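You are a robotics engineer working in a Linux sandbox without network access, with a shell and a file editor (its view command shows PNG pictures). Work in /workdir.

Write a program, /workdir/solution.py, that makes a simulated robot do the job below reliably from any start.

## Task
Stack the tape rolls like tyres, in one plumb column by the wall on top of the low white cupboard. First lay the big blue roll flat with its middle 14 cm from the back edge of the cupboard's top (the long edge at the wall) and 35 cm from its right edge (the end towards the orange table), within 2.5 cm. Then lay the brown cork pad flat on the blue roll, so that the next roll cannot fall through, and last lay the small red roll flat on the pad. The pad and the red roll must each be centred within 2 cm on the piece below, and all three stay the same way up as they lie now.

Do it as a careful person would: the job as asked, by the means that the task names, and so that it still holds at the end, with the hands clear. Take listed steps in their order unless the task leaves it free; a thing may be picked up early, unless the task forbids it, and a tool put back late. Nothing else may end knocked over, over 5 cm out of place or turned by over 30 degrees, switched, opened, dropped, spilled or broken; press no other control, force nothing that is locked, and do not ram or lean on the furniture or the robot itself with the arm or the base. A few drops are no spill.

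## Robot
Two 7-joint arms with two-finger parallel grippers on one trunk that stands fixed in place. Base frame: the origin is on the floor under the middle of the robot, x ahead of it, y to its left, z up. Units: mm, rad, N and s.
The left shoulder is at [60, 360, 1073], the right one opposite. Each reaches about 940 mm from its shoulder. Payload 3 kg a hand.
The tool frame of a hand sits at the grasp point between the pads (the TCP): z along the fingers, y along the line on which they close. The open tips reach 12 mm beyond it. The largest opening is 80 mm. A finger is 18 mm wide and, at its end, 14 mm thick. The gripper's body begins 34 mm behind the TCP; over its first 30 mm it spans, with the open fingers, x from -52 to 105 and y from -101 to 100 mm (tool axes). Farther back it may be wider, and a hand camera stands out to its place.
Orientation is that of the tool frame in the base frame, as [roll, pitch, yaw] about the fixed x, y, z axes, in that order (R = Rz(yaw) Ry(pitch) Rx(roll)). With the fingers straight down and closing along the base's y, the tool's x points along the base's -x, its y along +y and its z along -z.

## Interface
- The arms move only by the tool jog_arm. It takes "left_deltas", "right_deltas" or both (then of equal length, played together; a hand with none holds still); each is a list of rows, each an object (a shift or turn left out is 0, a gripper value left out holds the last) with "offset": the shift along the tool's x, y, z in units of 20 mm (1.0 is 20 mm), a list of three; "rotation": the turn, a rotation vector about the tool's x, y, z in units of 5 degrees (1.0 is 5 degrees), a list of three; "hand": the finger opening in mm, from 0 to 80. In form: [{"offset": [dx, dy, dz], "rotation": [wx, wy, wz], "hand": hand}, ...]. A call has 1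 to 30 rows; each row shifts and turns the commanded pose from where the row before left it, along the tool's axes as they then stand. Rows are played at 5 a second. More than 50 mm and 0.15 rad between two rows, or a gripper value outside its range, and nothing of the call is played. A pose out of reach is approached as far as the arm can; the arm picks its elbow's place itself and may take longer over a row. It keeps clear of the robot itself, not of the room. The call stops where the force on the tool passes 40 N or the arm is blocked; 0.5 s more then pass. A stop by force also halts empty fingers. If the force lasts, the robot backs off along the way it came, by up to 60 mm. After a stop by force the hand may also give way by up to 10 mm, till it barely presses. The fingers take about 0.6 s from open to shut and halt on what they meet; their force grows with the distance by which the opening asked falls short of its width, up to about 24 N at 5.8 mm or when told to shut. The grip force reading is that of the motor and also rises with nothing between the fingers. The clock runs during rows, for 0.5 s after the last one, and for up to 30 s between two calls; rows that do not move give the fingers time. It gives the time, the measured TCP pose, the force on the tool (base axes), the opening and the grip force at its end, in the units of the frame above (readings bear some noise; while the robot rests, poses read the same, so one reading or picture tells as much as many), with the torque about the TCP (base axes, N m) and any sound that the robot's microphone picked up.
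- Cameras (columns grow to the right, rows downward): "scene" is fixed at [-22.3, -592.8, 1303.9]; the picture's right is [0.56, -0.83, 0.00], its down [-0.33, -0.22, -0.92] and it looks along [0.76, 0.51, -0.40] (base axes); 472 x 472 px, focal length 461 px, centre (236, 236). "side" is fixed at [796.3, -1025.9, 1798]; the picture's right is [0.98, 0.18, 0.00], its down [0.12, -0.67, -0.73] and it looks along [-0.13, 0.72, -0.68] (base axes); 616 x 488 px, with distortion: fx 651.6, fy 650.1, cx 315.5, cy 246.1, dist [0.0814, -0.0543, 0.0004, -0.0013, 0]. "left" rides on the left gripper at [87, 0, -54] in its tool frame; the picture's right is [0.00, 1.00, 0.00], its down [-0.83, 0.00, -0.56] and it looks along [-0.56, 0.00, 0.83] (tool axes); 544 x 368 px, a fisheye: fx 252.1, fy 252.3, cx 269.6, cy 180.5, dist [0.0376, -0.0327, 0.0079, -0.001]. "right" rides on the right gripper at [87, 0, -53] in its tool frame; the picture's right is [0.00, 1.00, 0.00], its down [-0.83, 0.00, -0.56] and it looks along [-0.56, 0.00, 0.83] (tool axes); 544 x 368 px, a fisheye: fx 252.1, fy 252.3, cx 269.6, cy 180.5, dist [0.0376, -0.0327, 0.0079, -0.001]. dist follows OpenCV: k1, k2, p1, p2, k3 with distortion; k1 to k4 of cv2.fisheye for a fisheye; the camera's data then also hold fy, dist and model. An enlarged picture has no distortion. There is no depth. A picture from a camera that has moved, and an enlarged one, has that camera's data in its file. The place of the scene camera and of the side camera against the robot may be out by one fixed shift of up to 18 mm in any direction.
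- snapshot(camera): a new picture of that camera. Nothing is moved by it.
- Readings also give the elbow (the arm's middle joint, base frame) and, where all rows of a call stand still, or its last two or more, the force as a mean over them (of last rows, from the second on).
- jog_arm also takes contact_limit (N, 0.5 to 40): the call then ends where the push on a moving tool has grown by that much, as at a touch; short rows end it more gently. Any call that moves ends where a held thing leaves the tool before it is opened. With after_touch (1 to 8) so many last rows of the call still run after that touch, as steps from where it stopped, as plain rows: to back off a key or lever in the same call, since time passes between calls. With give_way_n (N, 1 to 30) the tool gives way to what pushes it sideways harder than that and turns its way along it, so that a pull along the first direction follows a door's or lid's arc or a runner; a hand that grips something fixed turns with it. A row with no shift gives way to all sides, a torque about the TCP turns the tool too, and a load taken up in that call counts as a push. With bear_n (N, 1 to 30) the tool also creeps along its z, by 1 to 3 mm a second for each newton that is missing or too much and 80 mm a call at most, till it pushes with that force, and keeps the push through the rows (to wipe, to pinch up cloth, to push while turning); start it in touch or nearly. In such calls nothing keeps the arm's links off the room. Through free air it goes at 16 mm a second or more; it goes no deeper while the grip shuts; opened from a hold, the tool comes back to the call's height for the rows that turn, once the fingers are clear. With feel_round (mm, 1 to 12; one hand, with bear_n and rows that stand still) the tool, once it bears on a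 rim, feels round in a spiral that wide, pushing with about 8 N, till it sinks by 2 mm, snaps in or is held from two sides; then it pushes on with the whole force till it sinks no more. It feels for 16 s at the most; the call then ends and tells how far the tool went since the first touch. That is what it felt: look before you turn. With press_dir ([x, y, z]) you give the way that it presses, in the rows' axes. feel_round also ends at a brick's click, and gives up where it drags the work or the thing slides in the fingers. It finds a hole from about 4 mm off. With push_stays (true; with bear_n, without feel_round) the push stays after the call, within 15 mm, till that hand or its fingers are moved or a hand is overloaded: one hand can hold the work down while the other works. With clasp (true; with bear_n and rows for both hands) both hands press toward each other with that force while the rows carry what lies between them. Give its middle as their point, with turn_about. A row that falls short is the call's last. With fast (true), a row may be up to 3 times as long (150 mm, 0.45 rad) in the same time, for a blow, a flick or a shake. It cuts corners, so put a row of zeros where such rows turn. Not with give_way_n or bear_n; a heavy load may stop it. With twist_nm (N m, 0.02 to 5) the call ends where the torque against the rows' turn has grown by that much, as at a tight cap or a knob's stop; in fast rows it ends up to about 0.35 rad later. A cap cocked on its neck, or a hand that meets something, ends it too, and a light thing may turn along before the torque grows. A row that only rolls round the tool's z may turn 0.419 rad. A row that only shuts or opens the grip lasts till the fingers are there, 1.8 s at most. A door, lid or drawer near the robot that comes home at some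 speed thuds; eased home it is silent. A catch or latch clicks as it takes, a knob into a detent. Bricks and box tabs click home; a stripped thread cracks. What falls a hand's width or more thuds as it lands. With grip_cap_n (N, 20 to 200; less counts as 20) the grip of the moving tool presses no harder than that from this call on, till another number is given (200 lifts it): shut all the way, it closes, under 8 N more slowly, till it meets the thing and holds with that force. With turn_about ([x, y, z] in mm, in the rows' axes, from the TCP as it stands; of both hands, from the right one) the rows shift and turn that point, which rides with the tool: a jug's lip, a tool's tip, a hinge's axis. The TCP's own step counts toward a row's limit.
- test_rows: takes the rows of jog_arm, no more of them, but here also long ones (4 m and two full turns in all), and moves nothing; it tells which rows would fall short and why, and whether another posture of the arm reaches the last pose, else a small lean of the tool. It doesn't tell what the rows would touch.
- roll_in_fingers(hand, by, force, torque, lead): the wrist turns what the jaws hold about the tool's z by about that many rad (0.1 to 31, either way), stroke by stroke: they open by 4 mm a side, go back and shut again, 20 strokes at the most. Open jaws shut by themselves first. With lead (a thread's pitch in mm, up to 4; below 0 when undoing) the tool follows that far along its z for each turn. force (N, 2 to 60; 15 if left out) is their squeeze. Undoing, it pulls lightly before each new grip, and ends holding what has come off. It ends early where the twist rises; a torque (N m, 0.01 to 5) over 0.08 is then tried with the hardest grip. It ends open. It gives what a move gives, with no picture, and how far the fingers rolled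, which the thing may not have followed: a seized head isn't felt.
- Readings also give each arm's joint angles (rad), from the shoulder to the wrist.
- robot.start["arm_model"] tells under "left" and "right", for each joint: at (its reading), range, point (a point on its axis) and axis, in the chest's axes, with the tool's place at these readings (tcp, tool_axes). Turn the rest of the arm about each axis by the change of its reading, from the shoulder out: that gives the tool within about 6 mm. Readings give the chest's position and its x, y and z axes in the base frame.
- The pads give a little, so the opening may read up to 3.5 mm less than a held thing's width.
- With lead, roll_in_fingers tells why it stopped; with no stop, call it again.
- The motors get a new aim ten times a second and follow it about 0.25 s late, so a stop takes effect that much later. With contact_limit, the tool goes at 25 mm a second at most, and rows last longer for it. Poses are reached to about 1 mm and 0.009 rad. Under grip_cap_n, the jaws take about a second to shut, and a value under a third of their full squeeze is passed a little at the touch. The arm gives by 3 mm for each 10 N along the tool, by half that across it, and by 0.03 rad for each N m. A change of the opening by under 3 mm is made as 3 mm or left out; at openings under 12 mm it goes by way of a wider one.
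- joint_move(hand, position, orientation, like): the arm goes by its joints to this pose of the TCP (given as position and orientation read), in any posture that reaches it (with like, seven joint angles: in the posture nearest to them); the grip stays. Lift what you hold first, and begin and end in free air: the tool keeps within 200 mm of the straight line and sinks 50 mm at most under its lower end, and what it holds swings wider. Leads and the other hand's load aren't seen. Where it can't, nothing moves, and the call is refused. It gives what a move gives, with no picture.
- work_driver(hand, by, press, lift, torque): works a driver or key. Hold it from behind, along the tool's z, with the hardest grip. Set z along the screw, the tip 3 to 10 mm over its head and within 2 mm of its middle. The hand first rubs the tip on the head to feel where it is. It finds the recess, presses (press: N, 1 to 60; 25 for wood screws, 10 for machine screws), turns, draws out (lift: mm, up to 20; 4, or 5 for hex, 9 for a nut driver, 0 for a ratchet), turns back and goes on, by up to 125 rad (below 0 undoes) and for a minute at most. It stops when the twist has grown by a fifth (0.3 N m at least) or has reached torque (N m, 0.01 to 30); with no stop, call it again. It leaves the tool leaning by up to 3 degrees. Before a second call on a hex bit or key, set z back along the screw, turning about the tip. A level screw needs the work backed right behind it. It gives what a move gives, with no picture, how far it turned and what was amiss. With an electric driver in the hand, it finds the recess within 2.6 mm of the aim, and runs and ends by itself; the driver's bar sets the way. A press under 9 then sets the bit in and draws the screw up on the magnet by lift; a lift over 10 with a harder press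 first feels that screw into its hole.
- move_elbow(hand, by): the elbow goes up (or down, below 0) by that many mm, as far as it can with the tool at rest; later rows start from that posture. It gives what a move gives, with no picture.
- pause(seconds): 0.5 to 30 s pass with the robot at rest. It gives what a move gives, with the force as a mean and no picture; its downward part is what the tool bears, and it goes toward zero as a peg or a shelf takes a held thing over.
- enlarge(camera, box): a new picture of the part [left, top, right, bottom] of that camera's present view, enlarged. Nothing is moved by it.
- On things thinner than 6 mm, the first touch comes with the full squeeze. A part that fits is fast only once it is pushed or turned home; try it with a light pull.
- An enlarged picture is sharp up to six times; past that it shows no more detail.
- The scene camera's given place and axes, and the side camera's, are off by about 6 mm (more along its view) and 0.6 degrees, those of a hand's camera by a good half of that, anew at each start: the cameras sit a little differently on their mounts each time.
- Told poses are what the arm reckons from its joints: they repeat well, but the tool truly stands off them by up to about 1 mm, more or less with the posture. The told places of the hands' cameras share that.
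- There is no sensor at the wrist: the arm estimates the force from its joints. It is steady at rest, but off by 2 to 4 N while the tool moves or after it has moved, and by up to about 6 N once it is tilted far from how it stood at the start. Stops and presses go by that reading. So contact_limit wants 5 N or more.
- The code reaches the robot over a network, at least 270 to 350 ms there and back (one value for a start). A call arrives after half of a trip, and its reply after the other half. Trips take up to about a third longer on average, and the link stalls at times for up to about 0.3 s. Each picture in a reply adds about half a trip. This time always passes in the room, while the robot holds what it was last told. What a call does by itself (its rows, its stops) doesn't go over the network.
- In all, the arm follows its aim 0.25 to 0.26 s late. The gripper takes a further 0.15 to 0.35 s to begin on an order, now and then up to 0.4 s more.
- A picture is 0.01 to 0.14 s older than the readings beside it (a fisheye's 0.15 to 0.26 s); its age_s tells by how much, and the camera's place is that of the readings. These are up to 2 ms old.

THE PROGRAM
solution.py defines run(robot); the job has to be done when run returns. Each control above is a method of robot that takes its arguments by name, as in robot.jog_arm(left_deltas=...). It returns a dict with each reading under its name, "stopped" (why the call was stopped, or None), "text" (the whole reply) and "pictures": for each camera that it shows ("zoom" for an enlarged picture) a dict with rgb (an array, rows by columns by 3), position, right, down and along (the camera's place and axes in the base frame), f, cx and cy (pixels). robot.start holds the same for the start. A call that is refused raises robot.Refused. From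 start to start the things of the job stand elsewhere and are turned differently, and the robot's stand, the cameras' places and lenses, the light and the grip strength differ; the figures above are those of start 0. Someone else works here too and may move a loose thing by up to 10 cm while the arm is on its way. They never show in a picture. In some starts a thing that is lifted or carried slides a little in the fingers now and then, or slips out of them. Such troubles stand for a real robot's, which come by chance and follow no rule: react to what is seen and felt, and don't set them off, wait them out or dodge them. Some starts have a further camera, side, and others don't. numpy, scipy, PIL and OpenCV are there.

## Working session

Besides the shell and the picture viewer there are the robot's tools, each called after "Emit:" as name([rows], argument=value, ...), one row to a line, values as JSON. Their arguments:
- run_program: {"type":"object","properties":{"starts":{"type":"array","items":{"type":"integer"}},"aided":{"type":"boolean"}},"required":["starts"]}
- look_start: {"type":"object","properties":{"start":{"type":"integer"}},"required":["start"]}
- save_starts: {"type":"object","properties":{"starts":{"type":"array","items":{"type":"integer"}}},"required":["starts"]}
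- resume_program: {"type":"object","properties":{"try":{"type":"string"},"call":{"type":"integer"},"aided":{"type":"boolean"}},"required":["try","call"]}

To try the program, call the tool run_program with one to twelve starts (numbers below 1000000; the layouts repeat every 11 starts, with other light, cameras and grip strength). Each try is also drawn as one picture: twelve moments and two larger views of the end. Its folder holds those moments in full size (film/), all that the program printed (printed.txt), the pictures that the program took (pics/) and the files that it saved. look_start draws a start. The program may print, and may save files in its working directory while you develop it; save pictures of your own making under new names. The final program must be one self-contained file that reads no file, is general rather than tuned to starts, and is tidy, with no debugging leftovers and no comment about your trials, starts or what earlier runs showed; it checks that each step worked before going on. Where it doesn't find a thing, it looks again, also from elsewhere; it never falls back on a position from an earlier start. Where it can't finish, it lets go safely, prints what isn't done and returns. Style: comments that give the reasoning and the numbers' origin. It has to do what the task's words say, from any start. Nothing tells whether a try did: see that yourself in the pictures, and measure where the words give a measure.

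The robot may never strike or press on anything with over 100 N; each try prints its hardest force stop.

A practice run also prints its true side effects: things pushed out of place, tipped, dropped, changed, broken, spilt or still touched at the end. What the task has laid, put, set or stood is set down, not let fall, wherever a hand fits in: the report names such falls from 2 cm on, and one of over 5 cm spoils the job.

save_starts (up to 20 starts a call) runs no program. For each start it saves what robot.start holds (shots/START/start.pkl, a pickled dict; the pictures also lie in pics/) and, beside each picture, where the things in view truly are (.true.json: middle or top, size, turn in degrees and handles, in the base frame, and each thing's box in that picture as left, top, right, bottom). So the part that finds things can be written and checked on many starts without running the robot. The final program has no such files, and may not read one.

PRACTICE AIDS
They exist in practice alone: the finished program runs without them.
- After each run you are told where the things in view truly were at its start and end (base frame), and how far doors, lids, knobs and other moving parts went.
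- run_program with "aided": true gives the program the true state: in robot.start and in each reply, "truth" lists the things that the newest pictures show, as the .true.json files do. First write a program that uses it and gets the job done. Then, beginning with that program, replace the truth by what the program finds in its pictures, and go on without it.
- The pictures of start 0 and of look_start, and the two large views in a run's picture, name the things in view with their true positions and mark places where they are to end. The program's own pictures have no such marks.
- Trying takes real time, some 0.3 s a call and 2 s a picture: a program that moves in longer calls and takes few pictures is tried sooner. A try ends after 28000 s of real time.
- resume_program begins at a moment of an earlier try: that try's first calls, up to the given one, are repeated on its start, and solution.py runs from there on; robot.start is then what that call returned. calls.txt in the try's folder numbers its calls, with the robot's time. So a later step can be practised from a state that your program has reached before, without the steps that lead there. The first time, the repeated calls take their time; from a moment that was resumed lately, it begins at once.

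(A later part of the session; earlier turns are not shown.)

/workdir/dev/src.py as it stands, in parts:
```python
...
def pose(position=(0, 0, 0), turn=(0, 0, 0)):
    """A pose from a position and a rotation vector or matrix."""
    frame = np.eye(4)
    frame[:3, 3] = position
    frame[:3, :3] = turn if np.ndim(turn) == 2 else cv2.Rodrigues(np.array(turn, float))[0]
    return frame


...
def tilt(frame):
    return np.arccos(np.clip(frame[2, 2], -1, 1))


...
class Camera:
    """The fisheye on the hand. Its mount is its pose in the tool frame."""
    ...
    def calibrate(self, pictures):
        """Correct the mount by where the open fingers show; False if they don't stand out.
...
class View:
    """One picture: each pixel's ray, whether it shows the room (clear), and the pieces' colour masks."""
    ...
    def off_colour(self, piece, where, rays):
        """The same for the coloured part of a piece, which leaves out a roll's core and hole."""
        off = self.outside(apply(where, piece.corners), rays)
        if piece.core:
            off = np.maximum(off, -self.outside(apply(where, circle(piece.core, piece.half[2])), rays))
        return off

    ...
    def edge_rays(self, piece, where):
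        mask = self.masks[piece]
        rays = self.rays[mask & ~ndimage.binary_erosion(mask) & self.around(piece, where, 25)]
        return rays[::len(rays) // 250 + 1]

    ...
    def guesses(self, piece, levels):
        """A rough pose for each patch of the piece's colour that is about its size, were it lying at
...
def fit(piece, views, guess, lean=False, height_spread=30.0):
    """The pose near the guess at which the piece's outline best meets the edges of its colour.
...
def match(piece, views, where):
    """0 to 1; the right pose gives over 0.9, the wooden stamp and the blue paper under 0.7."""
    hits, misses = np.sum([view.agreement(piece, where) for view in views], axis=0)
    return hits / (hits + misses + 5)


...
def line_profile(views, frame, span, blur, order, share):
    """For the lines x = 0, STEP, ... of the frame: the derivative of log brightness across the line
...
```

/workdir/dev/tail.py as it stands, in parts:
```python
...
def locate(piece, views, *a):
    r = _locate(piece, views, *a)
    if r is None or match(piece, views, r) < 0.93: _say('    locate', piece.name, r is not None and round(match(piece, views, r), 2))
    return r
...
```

```bash
cd /workdir && awk '/DROP cork pad 45/{f=1} f' runs/010_start1/trace.txt | sed -n 14,75p | cut -c1-170; cat dev/mlog.py
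```

```text
  bystanders [0.0s] 1115 pts; tall [ 528.8 -421.6  815.2] [ 576.8 -341.6  899.2]
  next_step [0.0s] ===== cork pad -> [ 506.5 -114.3  833.2]
  plan_lift [0.2s] [ 461.5 -108.5  840.5] h95 lean0 -> [ 506.5 -114.3  833.2] h95 t0
      129 jog_arm 20 t 227.8 [461.0, -108.3, 868.8] F [-0.9, -0.2, -1.4] w 80.0 q3 0.038 
      130 snapshot | mask [507.0, -113.0, 812.0] h-41 t0 | cork [462.0, -107.0, 834.0] h94 t0 | insu [449.0, -238.0, 809.0] h153 t0
    locate cork pad 0.86
  sight [0.1s] cork pad True [ 470.9 -115.8  849.6] h98 t15
  plan_lift [0.2s] [ 471.5 -113.8  857.3] h98 lean15 -> [ 506.5 -114.3  833.2] h98 t0
      132 jog_arm 10 t 231.8 [473.4, -107.0, 883.7] F [0.0, -1.1, 1.4] w 80.0 q3 0.065 
      133 snapshot | mask [507.0, -113.0, 812.0] h-41 t0 | cork [462.0, -107.0, 834.0] h94 t0 | insu [449.0, -238.0, 809.0] h153 t0
  sight [0.0s] cork pad True [ 462.7 -105.   833. ] h94 t0
  plan_lift [0.2s] [ 462.7 -105.   841. ] h94 lean0 -> [ 506.5 -114.3  833.2] h94 t0
      135 jog_arm 10 t 235.8 [462.9, -105.1, 869.5] F [-0.7, -0.8, -1.1] w 80.0 q3 0.07 
      136 snapshot | mask [507.0, -113.0, 812.0] h-41 t0 | cork [462.0, -107.0, 834.0] h94 t0 | insu [449.0, -238.0, 809.0] h153 t0
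  sight [0.1s] cork pad True [ 462.4 -105.   833.7] h94 t0
  plan_lift [0.2s] [ 462.4 -105.   841.7] h94 lean0 -> [ 506.5 -114.3  833.2] h94 t0
      138 jog_arm 2 t 238.1 [462.2, -104.9, 860.2] F [0.1, -1.0, -0.9] w 80.0 q3 0.07 
      139 jog_arm 12 t 241.4 [462.0, -104.7, 841.7] F [-0.6, -1.2, -1.6] w 80.0 q3 0.068 
      140 jog_arm 2 t 243.5 [462.0, -104.7, 841.6] F [-0.5, -1.1, -1.6] w 69.6 q3 0.068 
      141 snapshot | mask [507.0, -113.0, 812.0] h-41 t0 | cork [463.0, -107.0, 834.0] h94 t0 | insu [449.0, -238.0, 809.0] h153 t0
  see_held [0.0s] cork pad True [ 471.7 -111.8  841.9] h97 t9 grip [7.8 8.5 0.4]
      142 jog_arm 2 t 246.1 [462.0, -104.7, 841.6] F [-0.5, -1.1, -1.6] w 80.0 q3 0.068 
      143 jog_arm 3 t 247.6 [462.0, -104.9, 860.8] F [-1.2, -0.1, -2.0] w 80.0 q3 0.075 
      144 jog_arm 4 t 249.2 [461.7, -104.7, 890.0] F [-0.1, -1.4, -2.1] w 80.0 q3 0.082 
      145 jog_arm 18 t 253.7 [379.1, -32.0, 1149.6] F [0.1, -1.3, -1.4] w 80.0 q3 0.229 
      146 joint_move 0 t 255.2 [378.8, -31.7, 1149.1] F [-0.6, -1.4, -0.3] w 80.0 q3 0.026 
      147 snapshot | mask [507.0, -113.0, 812.0] h-41 t0 | cork [463.0, -107.0, 834.0] h94 t0 | insu [449.0, -238.0, 809.0] h153 t0
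      148 jog_arm 8 t 258.3 [378.8, -311.8, 1149.2] F [-0.4, -0.1, 0.4] w 80.0 q3 -0.3 
      149 joint_move 0 t 259.9 [378.9, -311.6, 1149.1] F [-0.8, -0.6, 0.0] w 80.0 q3 0.002 
      150 snapshot | mask [507.0, -113.0, 812.0] h-41 t0 | cork [463.0, -107.0, 834.0] h94 t0 | insu [449.0, -238.0, 809.0] h153 t0
  sight [0.1s] red roll True [ 447.7 -239.6  809.1] h-0 t0
  sight [0.0s] cork pad True [ 462.2 -108.4  832.3] h94 t0
  sight [0.1s] blue roll True [ 506.6 -114.2  810.4] h-23 t0
  bystanders [0.0s] 1115 pts; tall [ 528.8 -421.6  815.2] [ 576.8 -341.6  899.2]
  next_step [0.0s] ===== cork pad -> [ 506.6 -114.2  833.2]
  plan_lift [0.2s] [ 462.2 -108.4  840.3] h94 lean0 -> [ 506.6 -114.2  833.2] h94 t0
      152 jog_arm 20 t 266.1 [462.7, -108.1, 868.4] F [-0.5, -0.4, 0.2] w 80.0 q3 0.042 
      153 snapshot | mask [507.0, -113.0, 812.0] h-41 t0 | cork [463.0, -107.0, 834.0] h94 t0 | insu [449.0, -238.0, 809.0] h153 t0
    locate cork pad 0.91
  sight [0.1s] cork pad True [ 463.5 -105.2  833.8] h93 t0
  plan_lift [0.2s] [ 463.5 -105.2  841.8] h93 lean0 -> [ 506.6 -114.2  833.2] h93 t0
      155 jog_arm 2 t 268.4 [463.2, -105.0, 860.0] F [0.8, -0.6, 0.3] w 80.0 q3 0.042 
      156 jog_arm 12 t 271.7 [463.8, -105.0, 842.3] F [-0.1, -1.6, -0.9] w 80.0 q3 0.042 
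      157 jog_arm 2 t 273.8 [463.6, -105.0, 842.3] F [0.0, -1.5, -0.9] w 69.6 q3 0.042 
      158 snapshot | mask [507.0, -113.0, 812.0] h-41 t0 | cork [464.0, -107.0, 834.0] h94 t0 | insu [449.0, -238.0, 809.0] h153 t0
  see_held [0.0s] cork pad True [ 473.8 -113.   842.8] h96 t9 grip [ 9.   9.4 -0.4]
      159 jog_arm 2 t 276.0 [463.6, -105.0, 842.3] F [-0.1, -1.6, -0.9] w 80.0 q3 0.042 
      160 jog_arm 3 t 277.4 [463.4, -104.8, 860.4] F [-0.4, -0.2, -0.7] w 80.0 q3 0.047 
      161 jog_arm 4 t 279.1 [463.0, -104.8, 889.7] F [-1.0, -1.0, -0.5] w 80.0 q3 0.052 
      162 jog_arm 18 t 283.5 [378.6, -31.6, 1148.8] F [-0.2, -1.5, -1.2] w 80.0 q3 0.257 
      163 joint_move 0 t 284.9 [378.4, -31.6, 1149.3] F [0.0, -1.1, -1.6] w 80.0 q3 0.012 
      164 snapshot | mask [507.0, -113.0, 812.0] h-41 t0 | cork [464.0, -107.0, 834.0] h94 t0 | insu [449.0, -238.0, 809.0] h153 t0
      165 jog_arm 8 t 287.9 [378.9, -311.4, 1148.7] F [-0.1, 0.2, -0.3] w 80.0 q3 -0.307 
      166 joint_move 0 t 289.5 [378.7, -311.5, 1149.4] F [-0.4, -1.0, 0.7] w 80.0 q3 0.002 
      167 snapshot | mask [507.0, -113.0, 812.0] h-41 t0 | cork [464.0, -107.0, 834.0] h94 t0 | insu [449.0, -238.0, 809.0] h153 t0
  sight [0.1s] red roll True [ 447.5 -239.6  809.5] h0 t0
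  sight [0.0s] cork pad True [ 463.6 -108.7  833. ] h94 t0
  sight [0.1s] blue roll True [ 506.2 -114.2  811.1] h-23 t0
  bystanders [0.0s] 1114 pts; tall [ 528.8 -421.6  815.2] [ 576.8 -341.6  899.2]
  next_step [0.0s] ===== cork pad -> [ 506.2 -114.2  833.2]
  plan_lift [0.2s] [ 463.6 -108.7  841. ] h94 lean0 -> [ 506.2 -114.2  833.2] h94 t0
      169 jog_arm 19 t 295.5 [463.5, -108.7, 869.2] F [-1.3, -1.2, 0.0] w 80.0 q3 0.038 
import sys,pickle,cv2,numpy as np
log=pickle.load(open(sys.argv[1]+'/log.pkl','rb')); keys=sys.argv[4:]
ims=[]
for i,(tag,r) in enumerate(log):
    for c,p in r.get('pictures',{}).items():
        if c in('right',) and (not keys or any(k in tag for k in keys)):
            im=p['rgb'][...,::-1].copy(); cv2.putText(im,f'{i} {tag}',(5,20),0,0.6,(0,255,255),2); ims.append(im)
cols=int(sys.argv[3])
h=max(i.shape[0] for i in ims); w=max(i.shape[1] for i in ims)
rows=(len(ims)+cols-1)//cols
M=np.zeros((rows*h,cols*w,3),np.uint8)
for k,i in enumerate(ims):
    M[k//cols*h:k//cols*h+i.shape[0],k%cols*w:k%cols*w+i.shape[1]]=i
cv2.imwrite(sys.argv[2],M)
```

```bash
cd /workdir && cat > dev/mask_show.py <<'E'
"""mask_show.py out run:idx ... : picture and colour masks side by side"""
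import sys,pickle,cv2,numpy as np
sys.path.insert(0,'/workdir/dev'); import src as S
from scipy.spatial.transform import Rotation as Ro
rows=[]
for a in sys.argv[2:]:
    run,idx=a.split(':'); L=pickle.load(open(f'/workdir/runs/{run}/log.pkl','rb'))
    st=L[0][1]; tool=S.pose(st['right_position'],Ro.from_euler('xyz',st['right_orientation']).as_matrix())
    cam=S.Camera(st['pictures']['right'],tool); cam.calibrate([r['pictures']['right'] for n,r in L if n=='snapshot'][:2])
    i=int(idx); w=[r for n,r in L[:i] if 'right_grip_width' in r][-1]['right_grip_width']
    p=L[i][1]['pictures']['right']; v=S.View(cam,p,w)
    m=np.dstack([v.masks[S.BLUE],v.masks[S.PAD],v.masks[S.RED]]).astype(np.uint8)*200; m[~v.clear]//=3; m[~v.clear]+=40
    rows.append(np.hstack([p['rgb'][...,::-1],m]))
cv2.imwrite(sys.argv[1],np.vstack(rows))
E
python3 dev/mask_show.py /tmp/a.png 010_start1:130 010_start1:141; grep -n -B3 -A3 'see_held.*False' runs/010_start0/trace.txt | cut -c1-200; grep -n -B2 'locate red roll 0.8' runs/010_start5/trace.txt | cut -c1-200
```

```text
94-  see_held [0.0s] cork pad True [ 747.2 -147.1  862.3] h160 t23 grip [-0.5 -0.2  9.7]
95-      65 jog_arm 7 t 111.5 [807.4, -107.2, 861.2] F [1.1, -0.8, -1.9] w 69.5 q3 -0.176 
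96-      66 snapshot | mask [808.0, -110.0, 812.0] h92 t0 | cork [808.0, -108.0, 853.0] h162 t0 | insu [634.0, 15.0, 809.0] h-59 t0
97:  see_held [0.0s] cork pad False [ 747.2 -147.1  862.3] h160 t23 grip [-0.5 -0.2  9.7]
98-      67 jog_arm 1 t 113.2 [808.6, -109.3, 861.3] F [1.8, -1.0, -2.6] w 69.5 q3 -0.175 
99-  centre [0.1s] True
100-      68 jog_arm 30 t 117.4 [808.6, -109.2, 842.7] F [0.5, -0.9, -1.3] w 69.5 q3 -0.173 STOP stopped in row 16 (right hand): the force on the tool changed by as much as was asked; the
411-      278 jog_arm 16 t 474.4 [508.1, -8.7, 847.3] F [0.4, -0.2, 1.6] w 79.5 q3 0.223 
412-      279 snapshot | mask [509.0, -104.0, 812.0] h0 t0 | cork [510.0, -105.0, 834.0] h-170 t0 | insu [508.0, -8.0, 809.0] h75 t0
413:    locate red roll 0.85
--
437-      295 jog_arm 20 t 507.0 [511.2, -8.3, 848.8] F [1.9, -0.3, 1.0] w 79.8 q3 0.206 
438-      296 snapshot | mask [509.0, -104.0, 812.0] h0 t0 | cork [510.0, -105.0, 834.0] h-170 t0 | insu [510.0, -9.0, 809.0] h69 t0
439:    locate red roll 0.86
```

View /tmp/a.png

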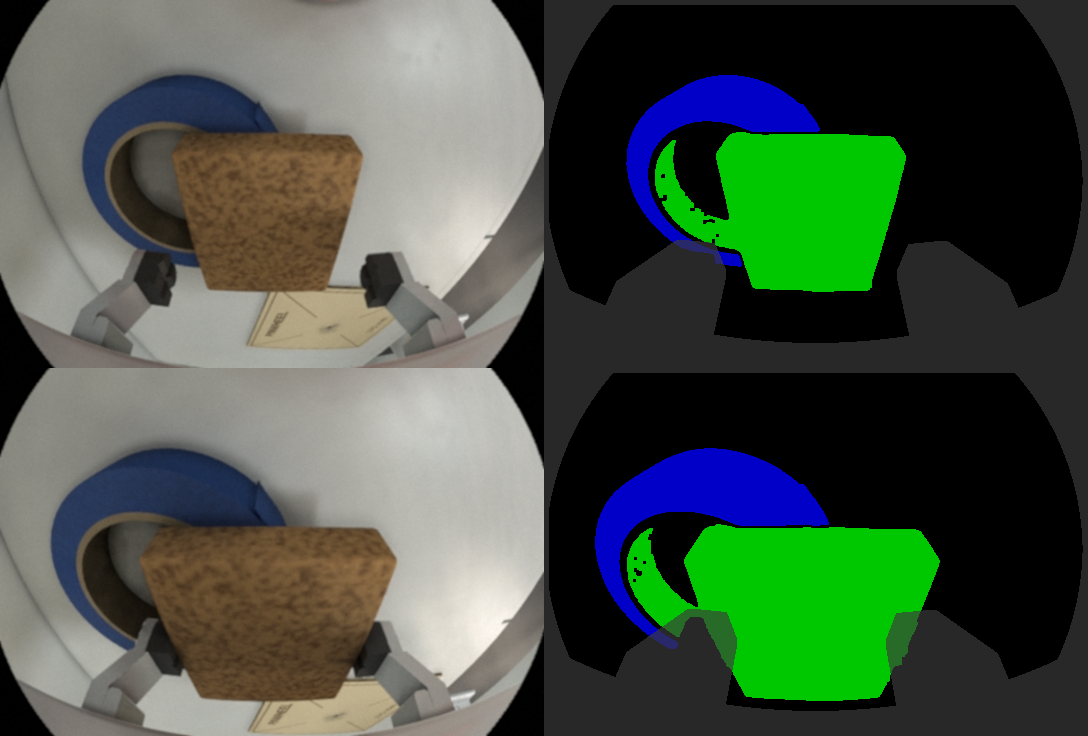

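```bash
cd /workdir && sed -n 84,97p runs/010_start0/trace.txt | cut -c1-200; python3 dev/mask_show.py /tmp/a.png 010_start0:66 010_start5:279
```

```text
  sight [0.0s] cork pad True [ 747.7 -147.   827.4] h160 t23
  plan_lift [0.1s] [ 745.1 -149.8  836.2] h-24 lean30 -> [ 807.2 -107.5  834.7] h162 t0
      59 jog_arm 2 t 100.8 [740.1, -154.9, 853.3] F [0.9, -0.3, -1.2] w 79.9 q3 0.127 
      60 jog_arm 12 t 104.1 [745.3, -149.7, 836.7] F [0.1, -0.4, -1.6] w 79.9 q3 0.122 
      61 jog_arm 2 t 106.3 [745.1, -149.6, 836.4] F [0.1, -0.4, -1.6] w 69.5 q3 0.122 
      62 snapshot | mask [808.0, -110.0, 812.0] h92 t0 | cork [748.0, -148.0, 828.0] h160 t23 | insu [634.0, 15.0, 809.0] h-59 t0
  see_held [0.0s] cork pad True [ 747.5 -147.4  827.3] h160 t24 grip [-0.1 -0.4  9.6]
  route [0.1s] [[(745, -149, 871)], [(755, -142, 872), (786, -121, 867)]]
      63 jog_arm 3 t 108.5 [745.0, -150.0, 870.9] F [0.3, -0.3, -3.5] w 69.5 q3 0.108 
      64 snapshot | mask [808.0, -110.0, 812.0] h92 t0 | cork [748.0, -148.0, 863.0] h160 t23 | insu [634.0, 15.0, 809.0] h-59 t0
  see_held [0.0s] cork pad True [ 747.2 -147.1  862.3] h160 t23 grip [-0.5 -0.2  9.7]
      65 jog_arm 7 t 111.5 [807.4, -107.2, 861.2] F [1.1, -0.8, -1.9] w 69.5 q3 -0.176 
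      66 snapshot | mask [808.0, -110.0, 812.0] h92 t0 | cork [808.0, -108.0, 853.0] h162 t0 | insu [634.0, 15.0, 809.0] h-59 t0
  see_held [0.0s] cork pad False [ 747.2 -147.1  862.3] h160 t23 grip [-0.5 -0.2  9.7]
```

View /tmp/a.png

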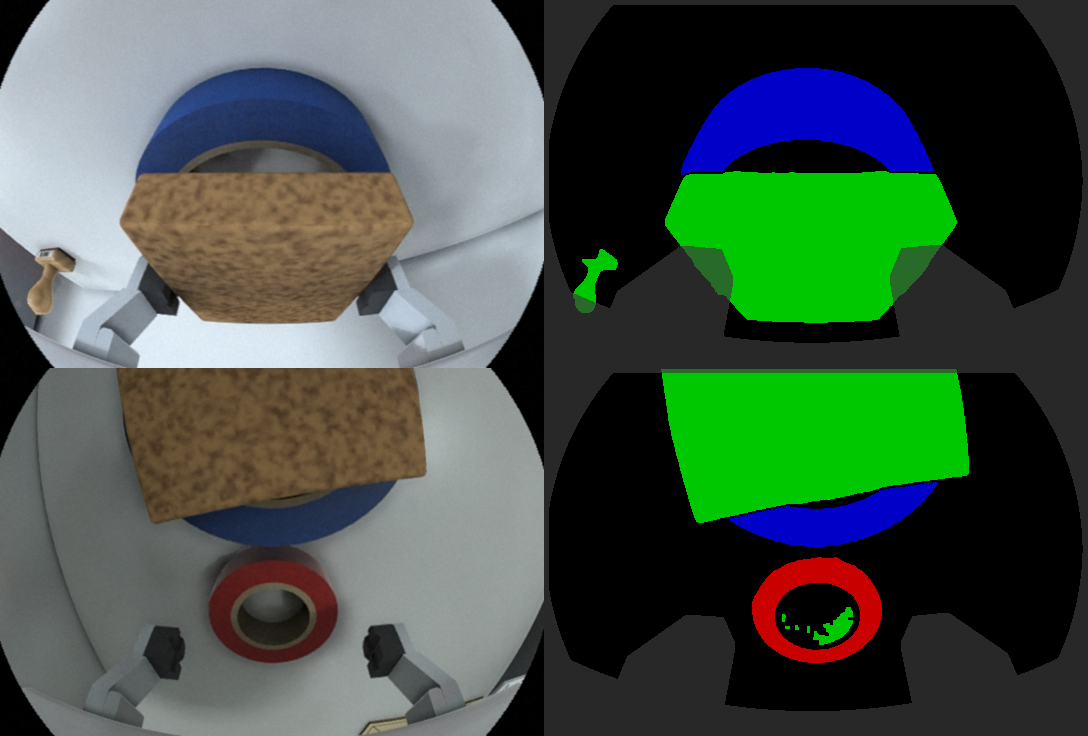

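```bash
cd /workdir && cat > dev/load.py <<'E'
import sys,pickle,cv2,numpy as np
sys.path.insert(0,'/workdir/dev'); import src as S
from scipy.spatial.transform import Rotation as Ro
np.set_printoptions(precision=1,suppress=True,linewidth=200)
def toolof(r): return S.pose(r['right_position'],Ro.from_euler('xyz',r['right_orientation']).as_matrix())
class Run:
    def __init__(s,run):
        s.L=L=pickle.load(open(f'/workdir/runs/{run}/log.pkl','rb'))
        st=L[0][1]; s.cam=S.Camera(st['pictures']['right'],toolof(st))
        s.cam.calibrate([r['pictures']['right'] for n,r in L if n=='snapshot'][:2])
    def reading(s,i): return [r for n,r in s.L[:i] if 'right_grip_width' in r][-1]
    def view(s,i,*a): return S.View(s.cam,s.L[i][1]['pictures']['right'],s.reading(i)['right_grip_width'],*a)
    def truth(s,i):
        T={}
        for n,r in s.L[:i+1]:
            for t in r.get('truth') or []: T[t['name']]=t
        return T
def P(w): return None if w is None else f'{w[:3, 3]} h{np.degrees(np.arctan2(w[1, 0], w[0, 0])):.0f} t{np.degrees(S.tilt(w)):.0f}'
E
python3 - <<'E'
import sys; sys.path.insert(0,'/workdir/dev')
from load import *
R=Run('010_start0')
v=R.view(58) if R.L[58][0]=='snapshot' else R.view(57)
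w=S.locate(S.PAD,[v],[800,825]); print(P(w))
w=S.fit(S.PAD,[R.view(62)],w,lean=True); print(P(w))
g=np.linalg.inv(w)@toolof(R.reading(62))
for i in (64,66):
    v=R.view(i); guess=toolof(R.reading(i))@np.linalg.inv(g)
    w=S.fit(S.PAD,[v],guess,lean=True); print(i,P(guess),S.match(S.PAD,[v],guess),P(w),S.match(S.PAD,[v],w))
    rays=v.edge_rays(S.PAD,guess); print(len(rays), v.off_colour(S.PAD,guess,rays))
E
```

```text
NoneTraceback (most recent call last):
  File "<stdin>", line 6, in <module>
  File "/workdir/dev/src.py", line 397, in fit
    edges = [(view, view.edge_rays(piece, guess)) for view in views]
                    ~~~~~~~~~~~~~~^^^^^^^^^^^^^^
  File "/workdir/dev/src.py", line 361, in edge_rays
    rays = self.rays[mask & ~ndimage.binary_erosion(mask) & self.around(piece, where, 25)]
                                                            ~~~~~~~~~~~^^^^^^^^^^^^^^^^^^
  File "/workdir/dev/src.py", line 350, in around
    towards = where[:3, 3] - self.eye
              ~~~~~^^^^^^^
TypeError: 'NoneType' object is not subscriptable
```

```bash
cd /workdir && python3 - <<'E'
import sys; sys.path.insert(0,'/workdir/dev')
from load import *
R=Run('010_start0')
i=[k for k in range(62) if R.L[k][0]=='snapshot']
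vs=[R.view(k) for k in i[-3:-1]]
w=S.locate(S.PAD,vs,[800,825]); print(P(w))
v=R.view(i[-1])
for gs in v.guesses(S.PAD,[800,825]): print('guess',P(gs))
w=S.locate(S.PAD,[v],[800,825],[w]); print(P(w))
w=S.fit(S.PAD,[R.view(62)],w,lean=True); print(P(w))
g=np.linalg.inv(w)@toolof(R.reading(62))
for i in (64,66):
    v=R.view(i); guess=toolof(R.reading(i))@np.linalg.inv(g)
    w=S.fit(S.PAD,[v],guess,lean=True); print(i,P(guess),S.match(S.PAD,[v],guess),P(w),S.match(S.PAD,[v],w))
    rays=v.edge_rays(S.PAD,guess); print(len(rays), v.off_colour(S.PAD,guess,rays))
E
```

```text
[ 747.9 -145.4  828.1] h160 t23
[ 747.7 -147.   827.4] h160 t23
[ 747.5 -147.4  827.3] h160 t24
64 [ 747.4 -147.8  861.7] h160 t23 0.995645141221849 [ 747.2 -147.1  862.3] h160 t23 0.9980092074157024
185 [ 4.8  4.8  4.8  3.8  3.8  2.9  1.9  0.9  0.9  0.9 -0.1 -0.1 -0.  -1.1 -1.1 -1.1 -1.1 -1.1 -1.1 -1.1 -1.1 -1.1 -1.1 -1.2 -1.2 -1.2 -1.2 -1.2 -1.1 -1.1 -1.1 -1.1 -1.1 -1.1 -1.  -1.3 -1.3 -1.3 -1.4
 -1.4 -1.5 -1.5 -1.5 -1.5 -1.6 -1.6 -1.6 -1.7 -1.7 -1.7 -1.7 -1.8 -1.8 -1.8 -1.8 -1.9 -1.9 -1.9 -1.9 -1.9 -2.  -2.  -2.  -2.  -2.  -2.  -2.1 -2.1 -2.1 -2.1 -1.9 -1.9 -1.9 -1.5 -1.8 -1.9 -1.9 -2.
 -2.  -2.1 -2.1 -2.2 -2.2 -0.5  0.5 -2.5  1.  -2.9  0.7 -2.4  1.3 -2.8  1.  -3.1  1.7 -2.5  1.4 -2.8  1.1 -3.1  0.9 -2.5  1.6 -2.8  1.3 -3.1  1.1 -2.5  0.9 -2.7  0.7 -2.9  1.5 -3.1  0.5 -2.6  2.
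 -2.   2.7 -1.8  1.8 -1.6  1.9 -1.4  2.  -2.   2.1 -1.7  2.2 -1.4 -1.7 -1.8  0.3 -1.8  0.1 -1.8  0.6 -1.8  0.4 -1.8  0.2 -1.  -1.3 -1.4 -1.2 -0.6 -0.5 -0.7 -0.9 -1.1 -1.3 -1.4 -1.2 -1.1 -0.9 -0.6
 -0.5 -0.6 -0.8 -0.9 -1.1 -1.2 -1.3 -1.4 -1.4 -1.3 -1.2 -1.  -0.9 -0.8 -0.6 -0.4 -0.5 -0.5 -0.6 -0.6 -0.7 -0.7 -0.7 -0.7 -0.7 -0.7 -0.7 -0.6 -0.6]
66 [ 807.2 -107.8  851.5] h162 t0 0.9763521707494542 [ 790.9 -112.9  860.9] h163 t8 0.7955546852051307
229 [ -0.2  -0.2  -0.2  -0.9  -0.9  -0.9  -0.9  -1.1  -1.1  -1.1  -1.3  -1.3  -1.3  -1.4  -1.4  -1.6  -1.7  -1.7  -1.9  -1.9  -1.9  -1.9  -1.9  -2.   -2.4  -2.5  -2.5  -2.5  -2.6  -2.6  -2.6  -2.7  -2.7
  -2.7  -2.8  -2.8  -2.8  -2.8  -2.8  -2.8  -2.8  -2.9  -2.9  -2.9  -2.9  -2.9  -2.9  -2.9  -2.9  -2.9  -2.9  -2.9  -2.9  -2.9  -2.9  -2.9  -2.8  -2.8  -2.8  -2.8  -2.8  -2.7  -2.7  -2.7  -2.7  -2.6
  -2.4  -2.5  -2.6  -2.6  -2.7  -2.7  -2.8  -2.8  -2.8  -2.9  -2.9  -3.6  -3.6  -3.5  -3.5  -3.3  -1.   -3.3  -1.1  -2.6  -0.6  -3.   -0.   -2.5  -0.3  -2.8  -0.6  -3.2  -0.   -2.6  -0.3  -2.9  -0.6
  -3.2   0.1  -2.6  -0.2  -2.9  -0.4  -3.2  -0.6  -2.5   0.1  -2.8  -0.1  -3.   -0.3  -2.8   1.2  -1.4   1.8  -0.6   2.6  -0.5   2.6  -0.3   1.9  -0.9   2.   -0.7   2.1  -0.4   2.2  -1.   65.7  67.
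  67.5  62.1  60.9  70.1  70.6  58.6  85.1  82.7  80.2  77.7  75.3  57.1  86.   58.   84.9  60.5  83.9  62.9  71.8  69.5  67.3  65.   85.2  85.7  77.2  87.9  79.7  90.1  82.8  93.1  85.3  96.9  87.7
 100.7  89.4 104.4  91.1 106.7  92.6  94.3  96.   97.1   0.5  -1.6  -1.6   0.1  -1.    0.7  -1.    0.5  -1.    0.3  -0.9  -0.4  -0.6  -0.8  -1.1  -0.4   0.2  -0.3  -0.5  -0.7  -0.8  -1.   -0.6  -0.4
  -0.2  -0.    0.2  -0.1  -0.2  -0.3  -0.5  -0.6  -0.7  -0.7  -0.8  -0.9  -0.9  -1.   -0.8  -0.7  -0.6  -0.5  -0.4  -0.3  -0.2  -0.    0.1  -0.   -0.   -0.   -0.   -0.    0.    0.1   0.1]
```

```bash
cd /workdir && grep -h find_top runs/00[6-9]*/trace.txt runs/010*/trace.txt | cut -c1-100; python3 - <<'E'
import sys; sys.path.insert(0,'/workdir/dev')
from load import *
import matplotlib; matplotlib.use('Agg'); import matplotlib.pyplot as plt
R=Run('010_start0')
idx=[k for k in range(20) if R.L[k][0]=='snapshot'][:4]; print(idx,[R.reading(k)['right_position'] for k in idx])
vs=[R.view(k) for k in idx]
fr=S.pose((655,-120,800),np.pi*S.UP)
fig,ax=plt.subplots(2,4,figsize=(16,7))
for k,v in enumerate(vs):
    ax[0,k].imshow(R.L[idx[k]][1]['pictures']['right']['rgb'])
    ax[1,k].plot(655-np.arange(400)*2,S.line_profile([v],fr,(-250,250),2.5,1,0.72))
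    ax[1,k].plot(655-np.arange(400)*2,S.line_profile(vs,fr,(-250,250),2.5,1,0.72)); ax[1,k].set_xlim(150,650)
plt.tight_layout(); plt.savefig('/tmp/a.png',dpi=80)
E
```

```text
  find_top [1.6s] [ 937.9 -464.6  799.2] h-1 t0 394.0 798.0 goal [ 804.  -112.2  811.7]
  find_top [1.5s] [ 650.5 -459.1  798.9] h0 t0 400.0 802.0 goal [ 510.5 -109.1  811.4]
  find_top [1.9s] [ 948.5 -460.1  799.8] h0 t0 400.0 800.0 goal [ 808.5 -110.1  812.3]
  find_top [1.5s] [ 647.6 -460.6  799.5] h0 t0 398.0 800.0 goal [ 507.6 -110.6  812. ]
  find_top [1.8s] [ 847.9 -457.3  800.1] h0 t0 398.0 800.0 goal [ 704.9 -108.5  812.6]
  find_top [1.8s] [ 640.8 -460.1  800.8] h0 t0 394.0 796.0 goal [ 500.8 -110.1  813.3]
  find_top [1.7s] [ 645.1 -510.2  800.5] h0 t0 398.0 798.0 goal [ 505.1 -160.2  813. ]
  find_top [2.8s] [ 649.5 -459.5  798.7] h0 t0 420.0 802.0 goal [ 506.4 -110.7  811.2]
  find_top [1.7s] [ 694.3 -459.6  799. ] h0 t0 396.0 800.0 goal [ 554.3 -109.6  811.5]
  find_top [1.8s] [ 649.6 -512.8  799.8] h0 t0 422.0 800.0 goal [ 509.6 -162.8  812.3]
  find_top [1.9s] [ 699.  -513.7  799.3] h0 t0 400.0 802.0 goal [ 559.  -163.7  811.8]
  find_top [1.8s] [ 644.4 -462.7  800.3] h-0 t0 418.0 800.0 goal [ 507.4 -111.5  812.8]
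  find_top [1.5s] [ 648.3 -511.1  799.2] h0 t0 420.0 800.0 goal [ 508.3 -161.1  811.7]
  find_top [1.5s] [ 940.2 -461.2  800.7] h-1 t0 762.0 804.0 goal [ 806.3 -108.8  813.2]
  find_top [1.5s] [ 648.8 -461.6  799.2] h0 t0 400.0 800.0 goal [ 508.8 -111.6  811.7]
  find_top [1.6s] [ 650.1 -458.1  800.8] h0 t0 422.0 800.0 goal [ 510.1 -108.1  813.3]
  find_top [1.6s] [ 651.2 -459.7  799.8] h0 t0 398.0 802.0 goal [ 511.2 -109.7  812.3]
  find_top [1.5s] [ 843.8 -463.   799.3] h0 t0 396.0 798.0 goal [ 703.8 -113.   811.8]
  find_top [1.5s] [ 648.9 -459.6  800.2] h0 t0 420.0 800.0 goal [ 508.9 -109.6  812.7]Traceback (most recent call last):
  File "<stdin>", line 3, in <module>
ModuleNotFoundError: No module named 'matplotlib'
```

View /tmp/a.png

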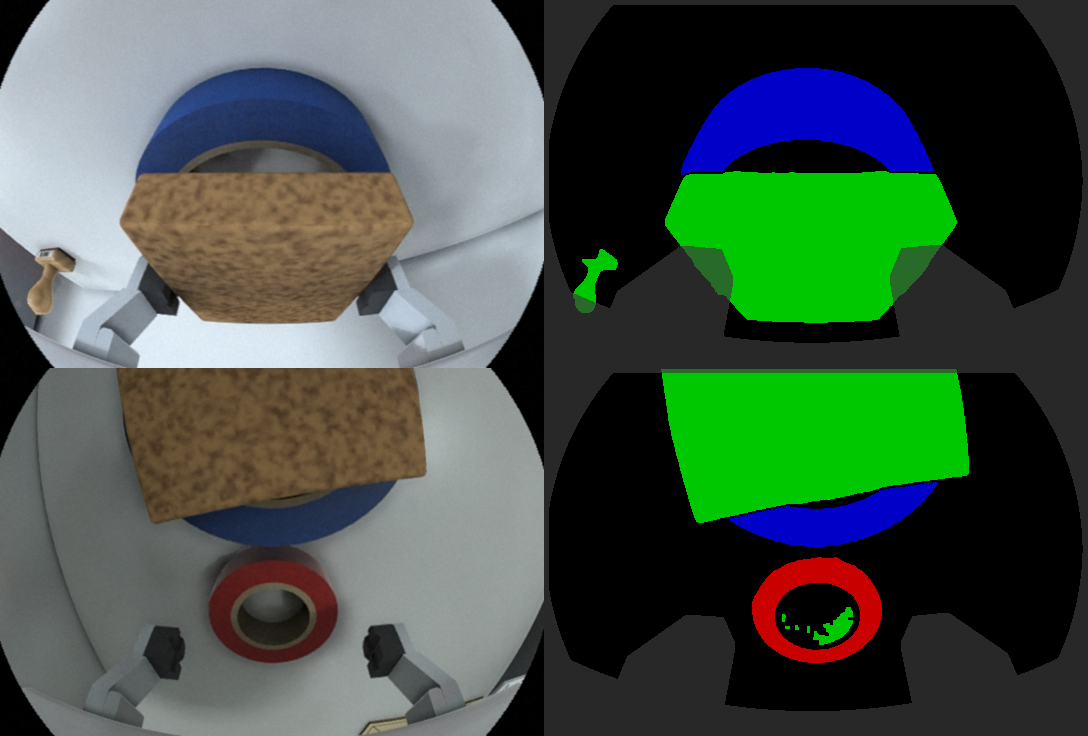

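```bash
cd /workdir && python3 - <<'E'
import sys; sys.path.insert(0,'/workdir/dev')
from load import *
np.set_printoptions(precision=3)
R=Run('010_start0')
idx=[k for k in range(20) if R.L[k][0]=='snapshot'][:5]; print(idx,[R.reading(k)['right_position'] for k in idx])
idx=[k for k in idx if R.reading(k)['right_position'][2]>1000]
vs=[R.view(k) for k in idx]
for h in (0,-1):
  fr=S.pose((655,-120,800),np.radians(180+h)*S.UP)
  print(655-np.arange(45,70)*2)
  for v in [[v] for v in vs]+[vs]:
    print((S.line_profile(v,fr,(-250,250),2.5,1,0.72)[45:70]*1000).astype(int))
ims=[R.L[k][1]['pictures']['right']['rgb'][...,::-1] for k in idx]
cv2.imwrite('/tmp/a.png',np.vstack([np.hstack(ims[:2]),np.hstack(ims[-2:])]))
E
```

```text
[4, 6, 9, 12, 16] [[369.4, -329.8, 1219.8], [369.9, -79.7, 1219.8], [680.0, -27.9, 1149.4], [679.6, -308.2, 1149.5], [637.9, -299.6, 852.9]]
[565 563 561 559 557 555 553 551 549 547 545 543 541 539 537 535 533 531 529 527 525 523 521 519 517]
[  0   0   0   0   0  -4 -14 -37 -61 -51  -7  31  58  50  26   9   0   0  -6 -14 -18 -17 -11  -5   0]
[  0   0   0   0  -2  -7 -20 -37 -48 -37   0  37  47  33  15   5   0   0  -2 -15 -22 -18  -9  -2   0]
[  0   0   0   0   0  -7 -31 -66 -64   0  53  69  35  12   4   0 -12 -31 -42 -34 -14  -2   0   0   0]
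[  0   0   0   0   0  -2 -13 -41 -71 -39   0  62  58  25   9   1  -7 -29 -63 -83 -70 -26  -8  -1   0]
[  0   0   0   0   0  -6 -17 -39 -62 -38   0  50  53  29  12   3  -3 -15 -24 -25 -20 -18  -9  -1   0]
[565 563 561 559 557 555 553 551 549 547 545 543 541 539 537 535 533 531 529 527 525 523 521 519 517]
[  0   0   0   0   0  -2 -10 -26 -20 -30   0   0  21  26  15   3   0   0  -9 -15 -16 -11  -6  -3  -1]
[  0   0   0   0   0  -5 -11 -24 -30   0   0   0  23  13   6   5   3   0 -11 -17 -21 -13  -6  -2   0]
[  0   0   0   0   0  -2 -12  -4   0   0   0  11  13   6   3   0   0  -8 -18 -16  -2   0   0   0  -1]
[  0   0   0   0   0   0  -1  -6 -14   0   0   0  16  11   3   0   0 -10 -29 -28 -28 -10  -8  -8  -5]
[  0   0   0   0   0  -2 -10 -15 -17   0   0   0  19  12   4   1   0  -4 -14 -16 -18 -10  -6  -2  -1]
```

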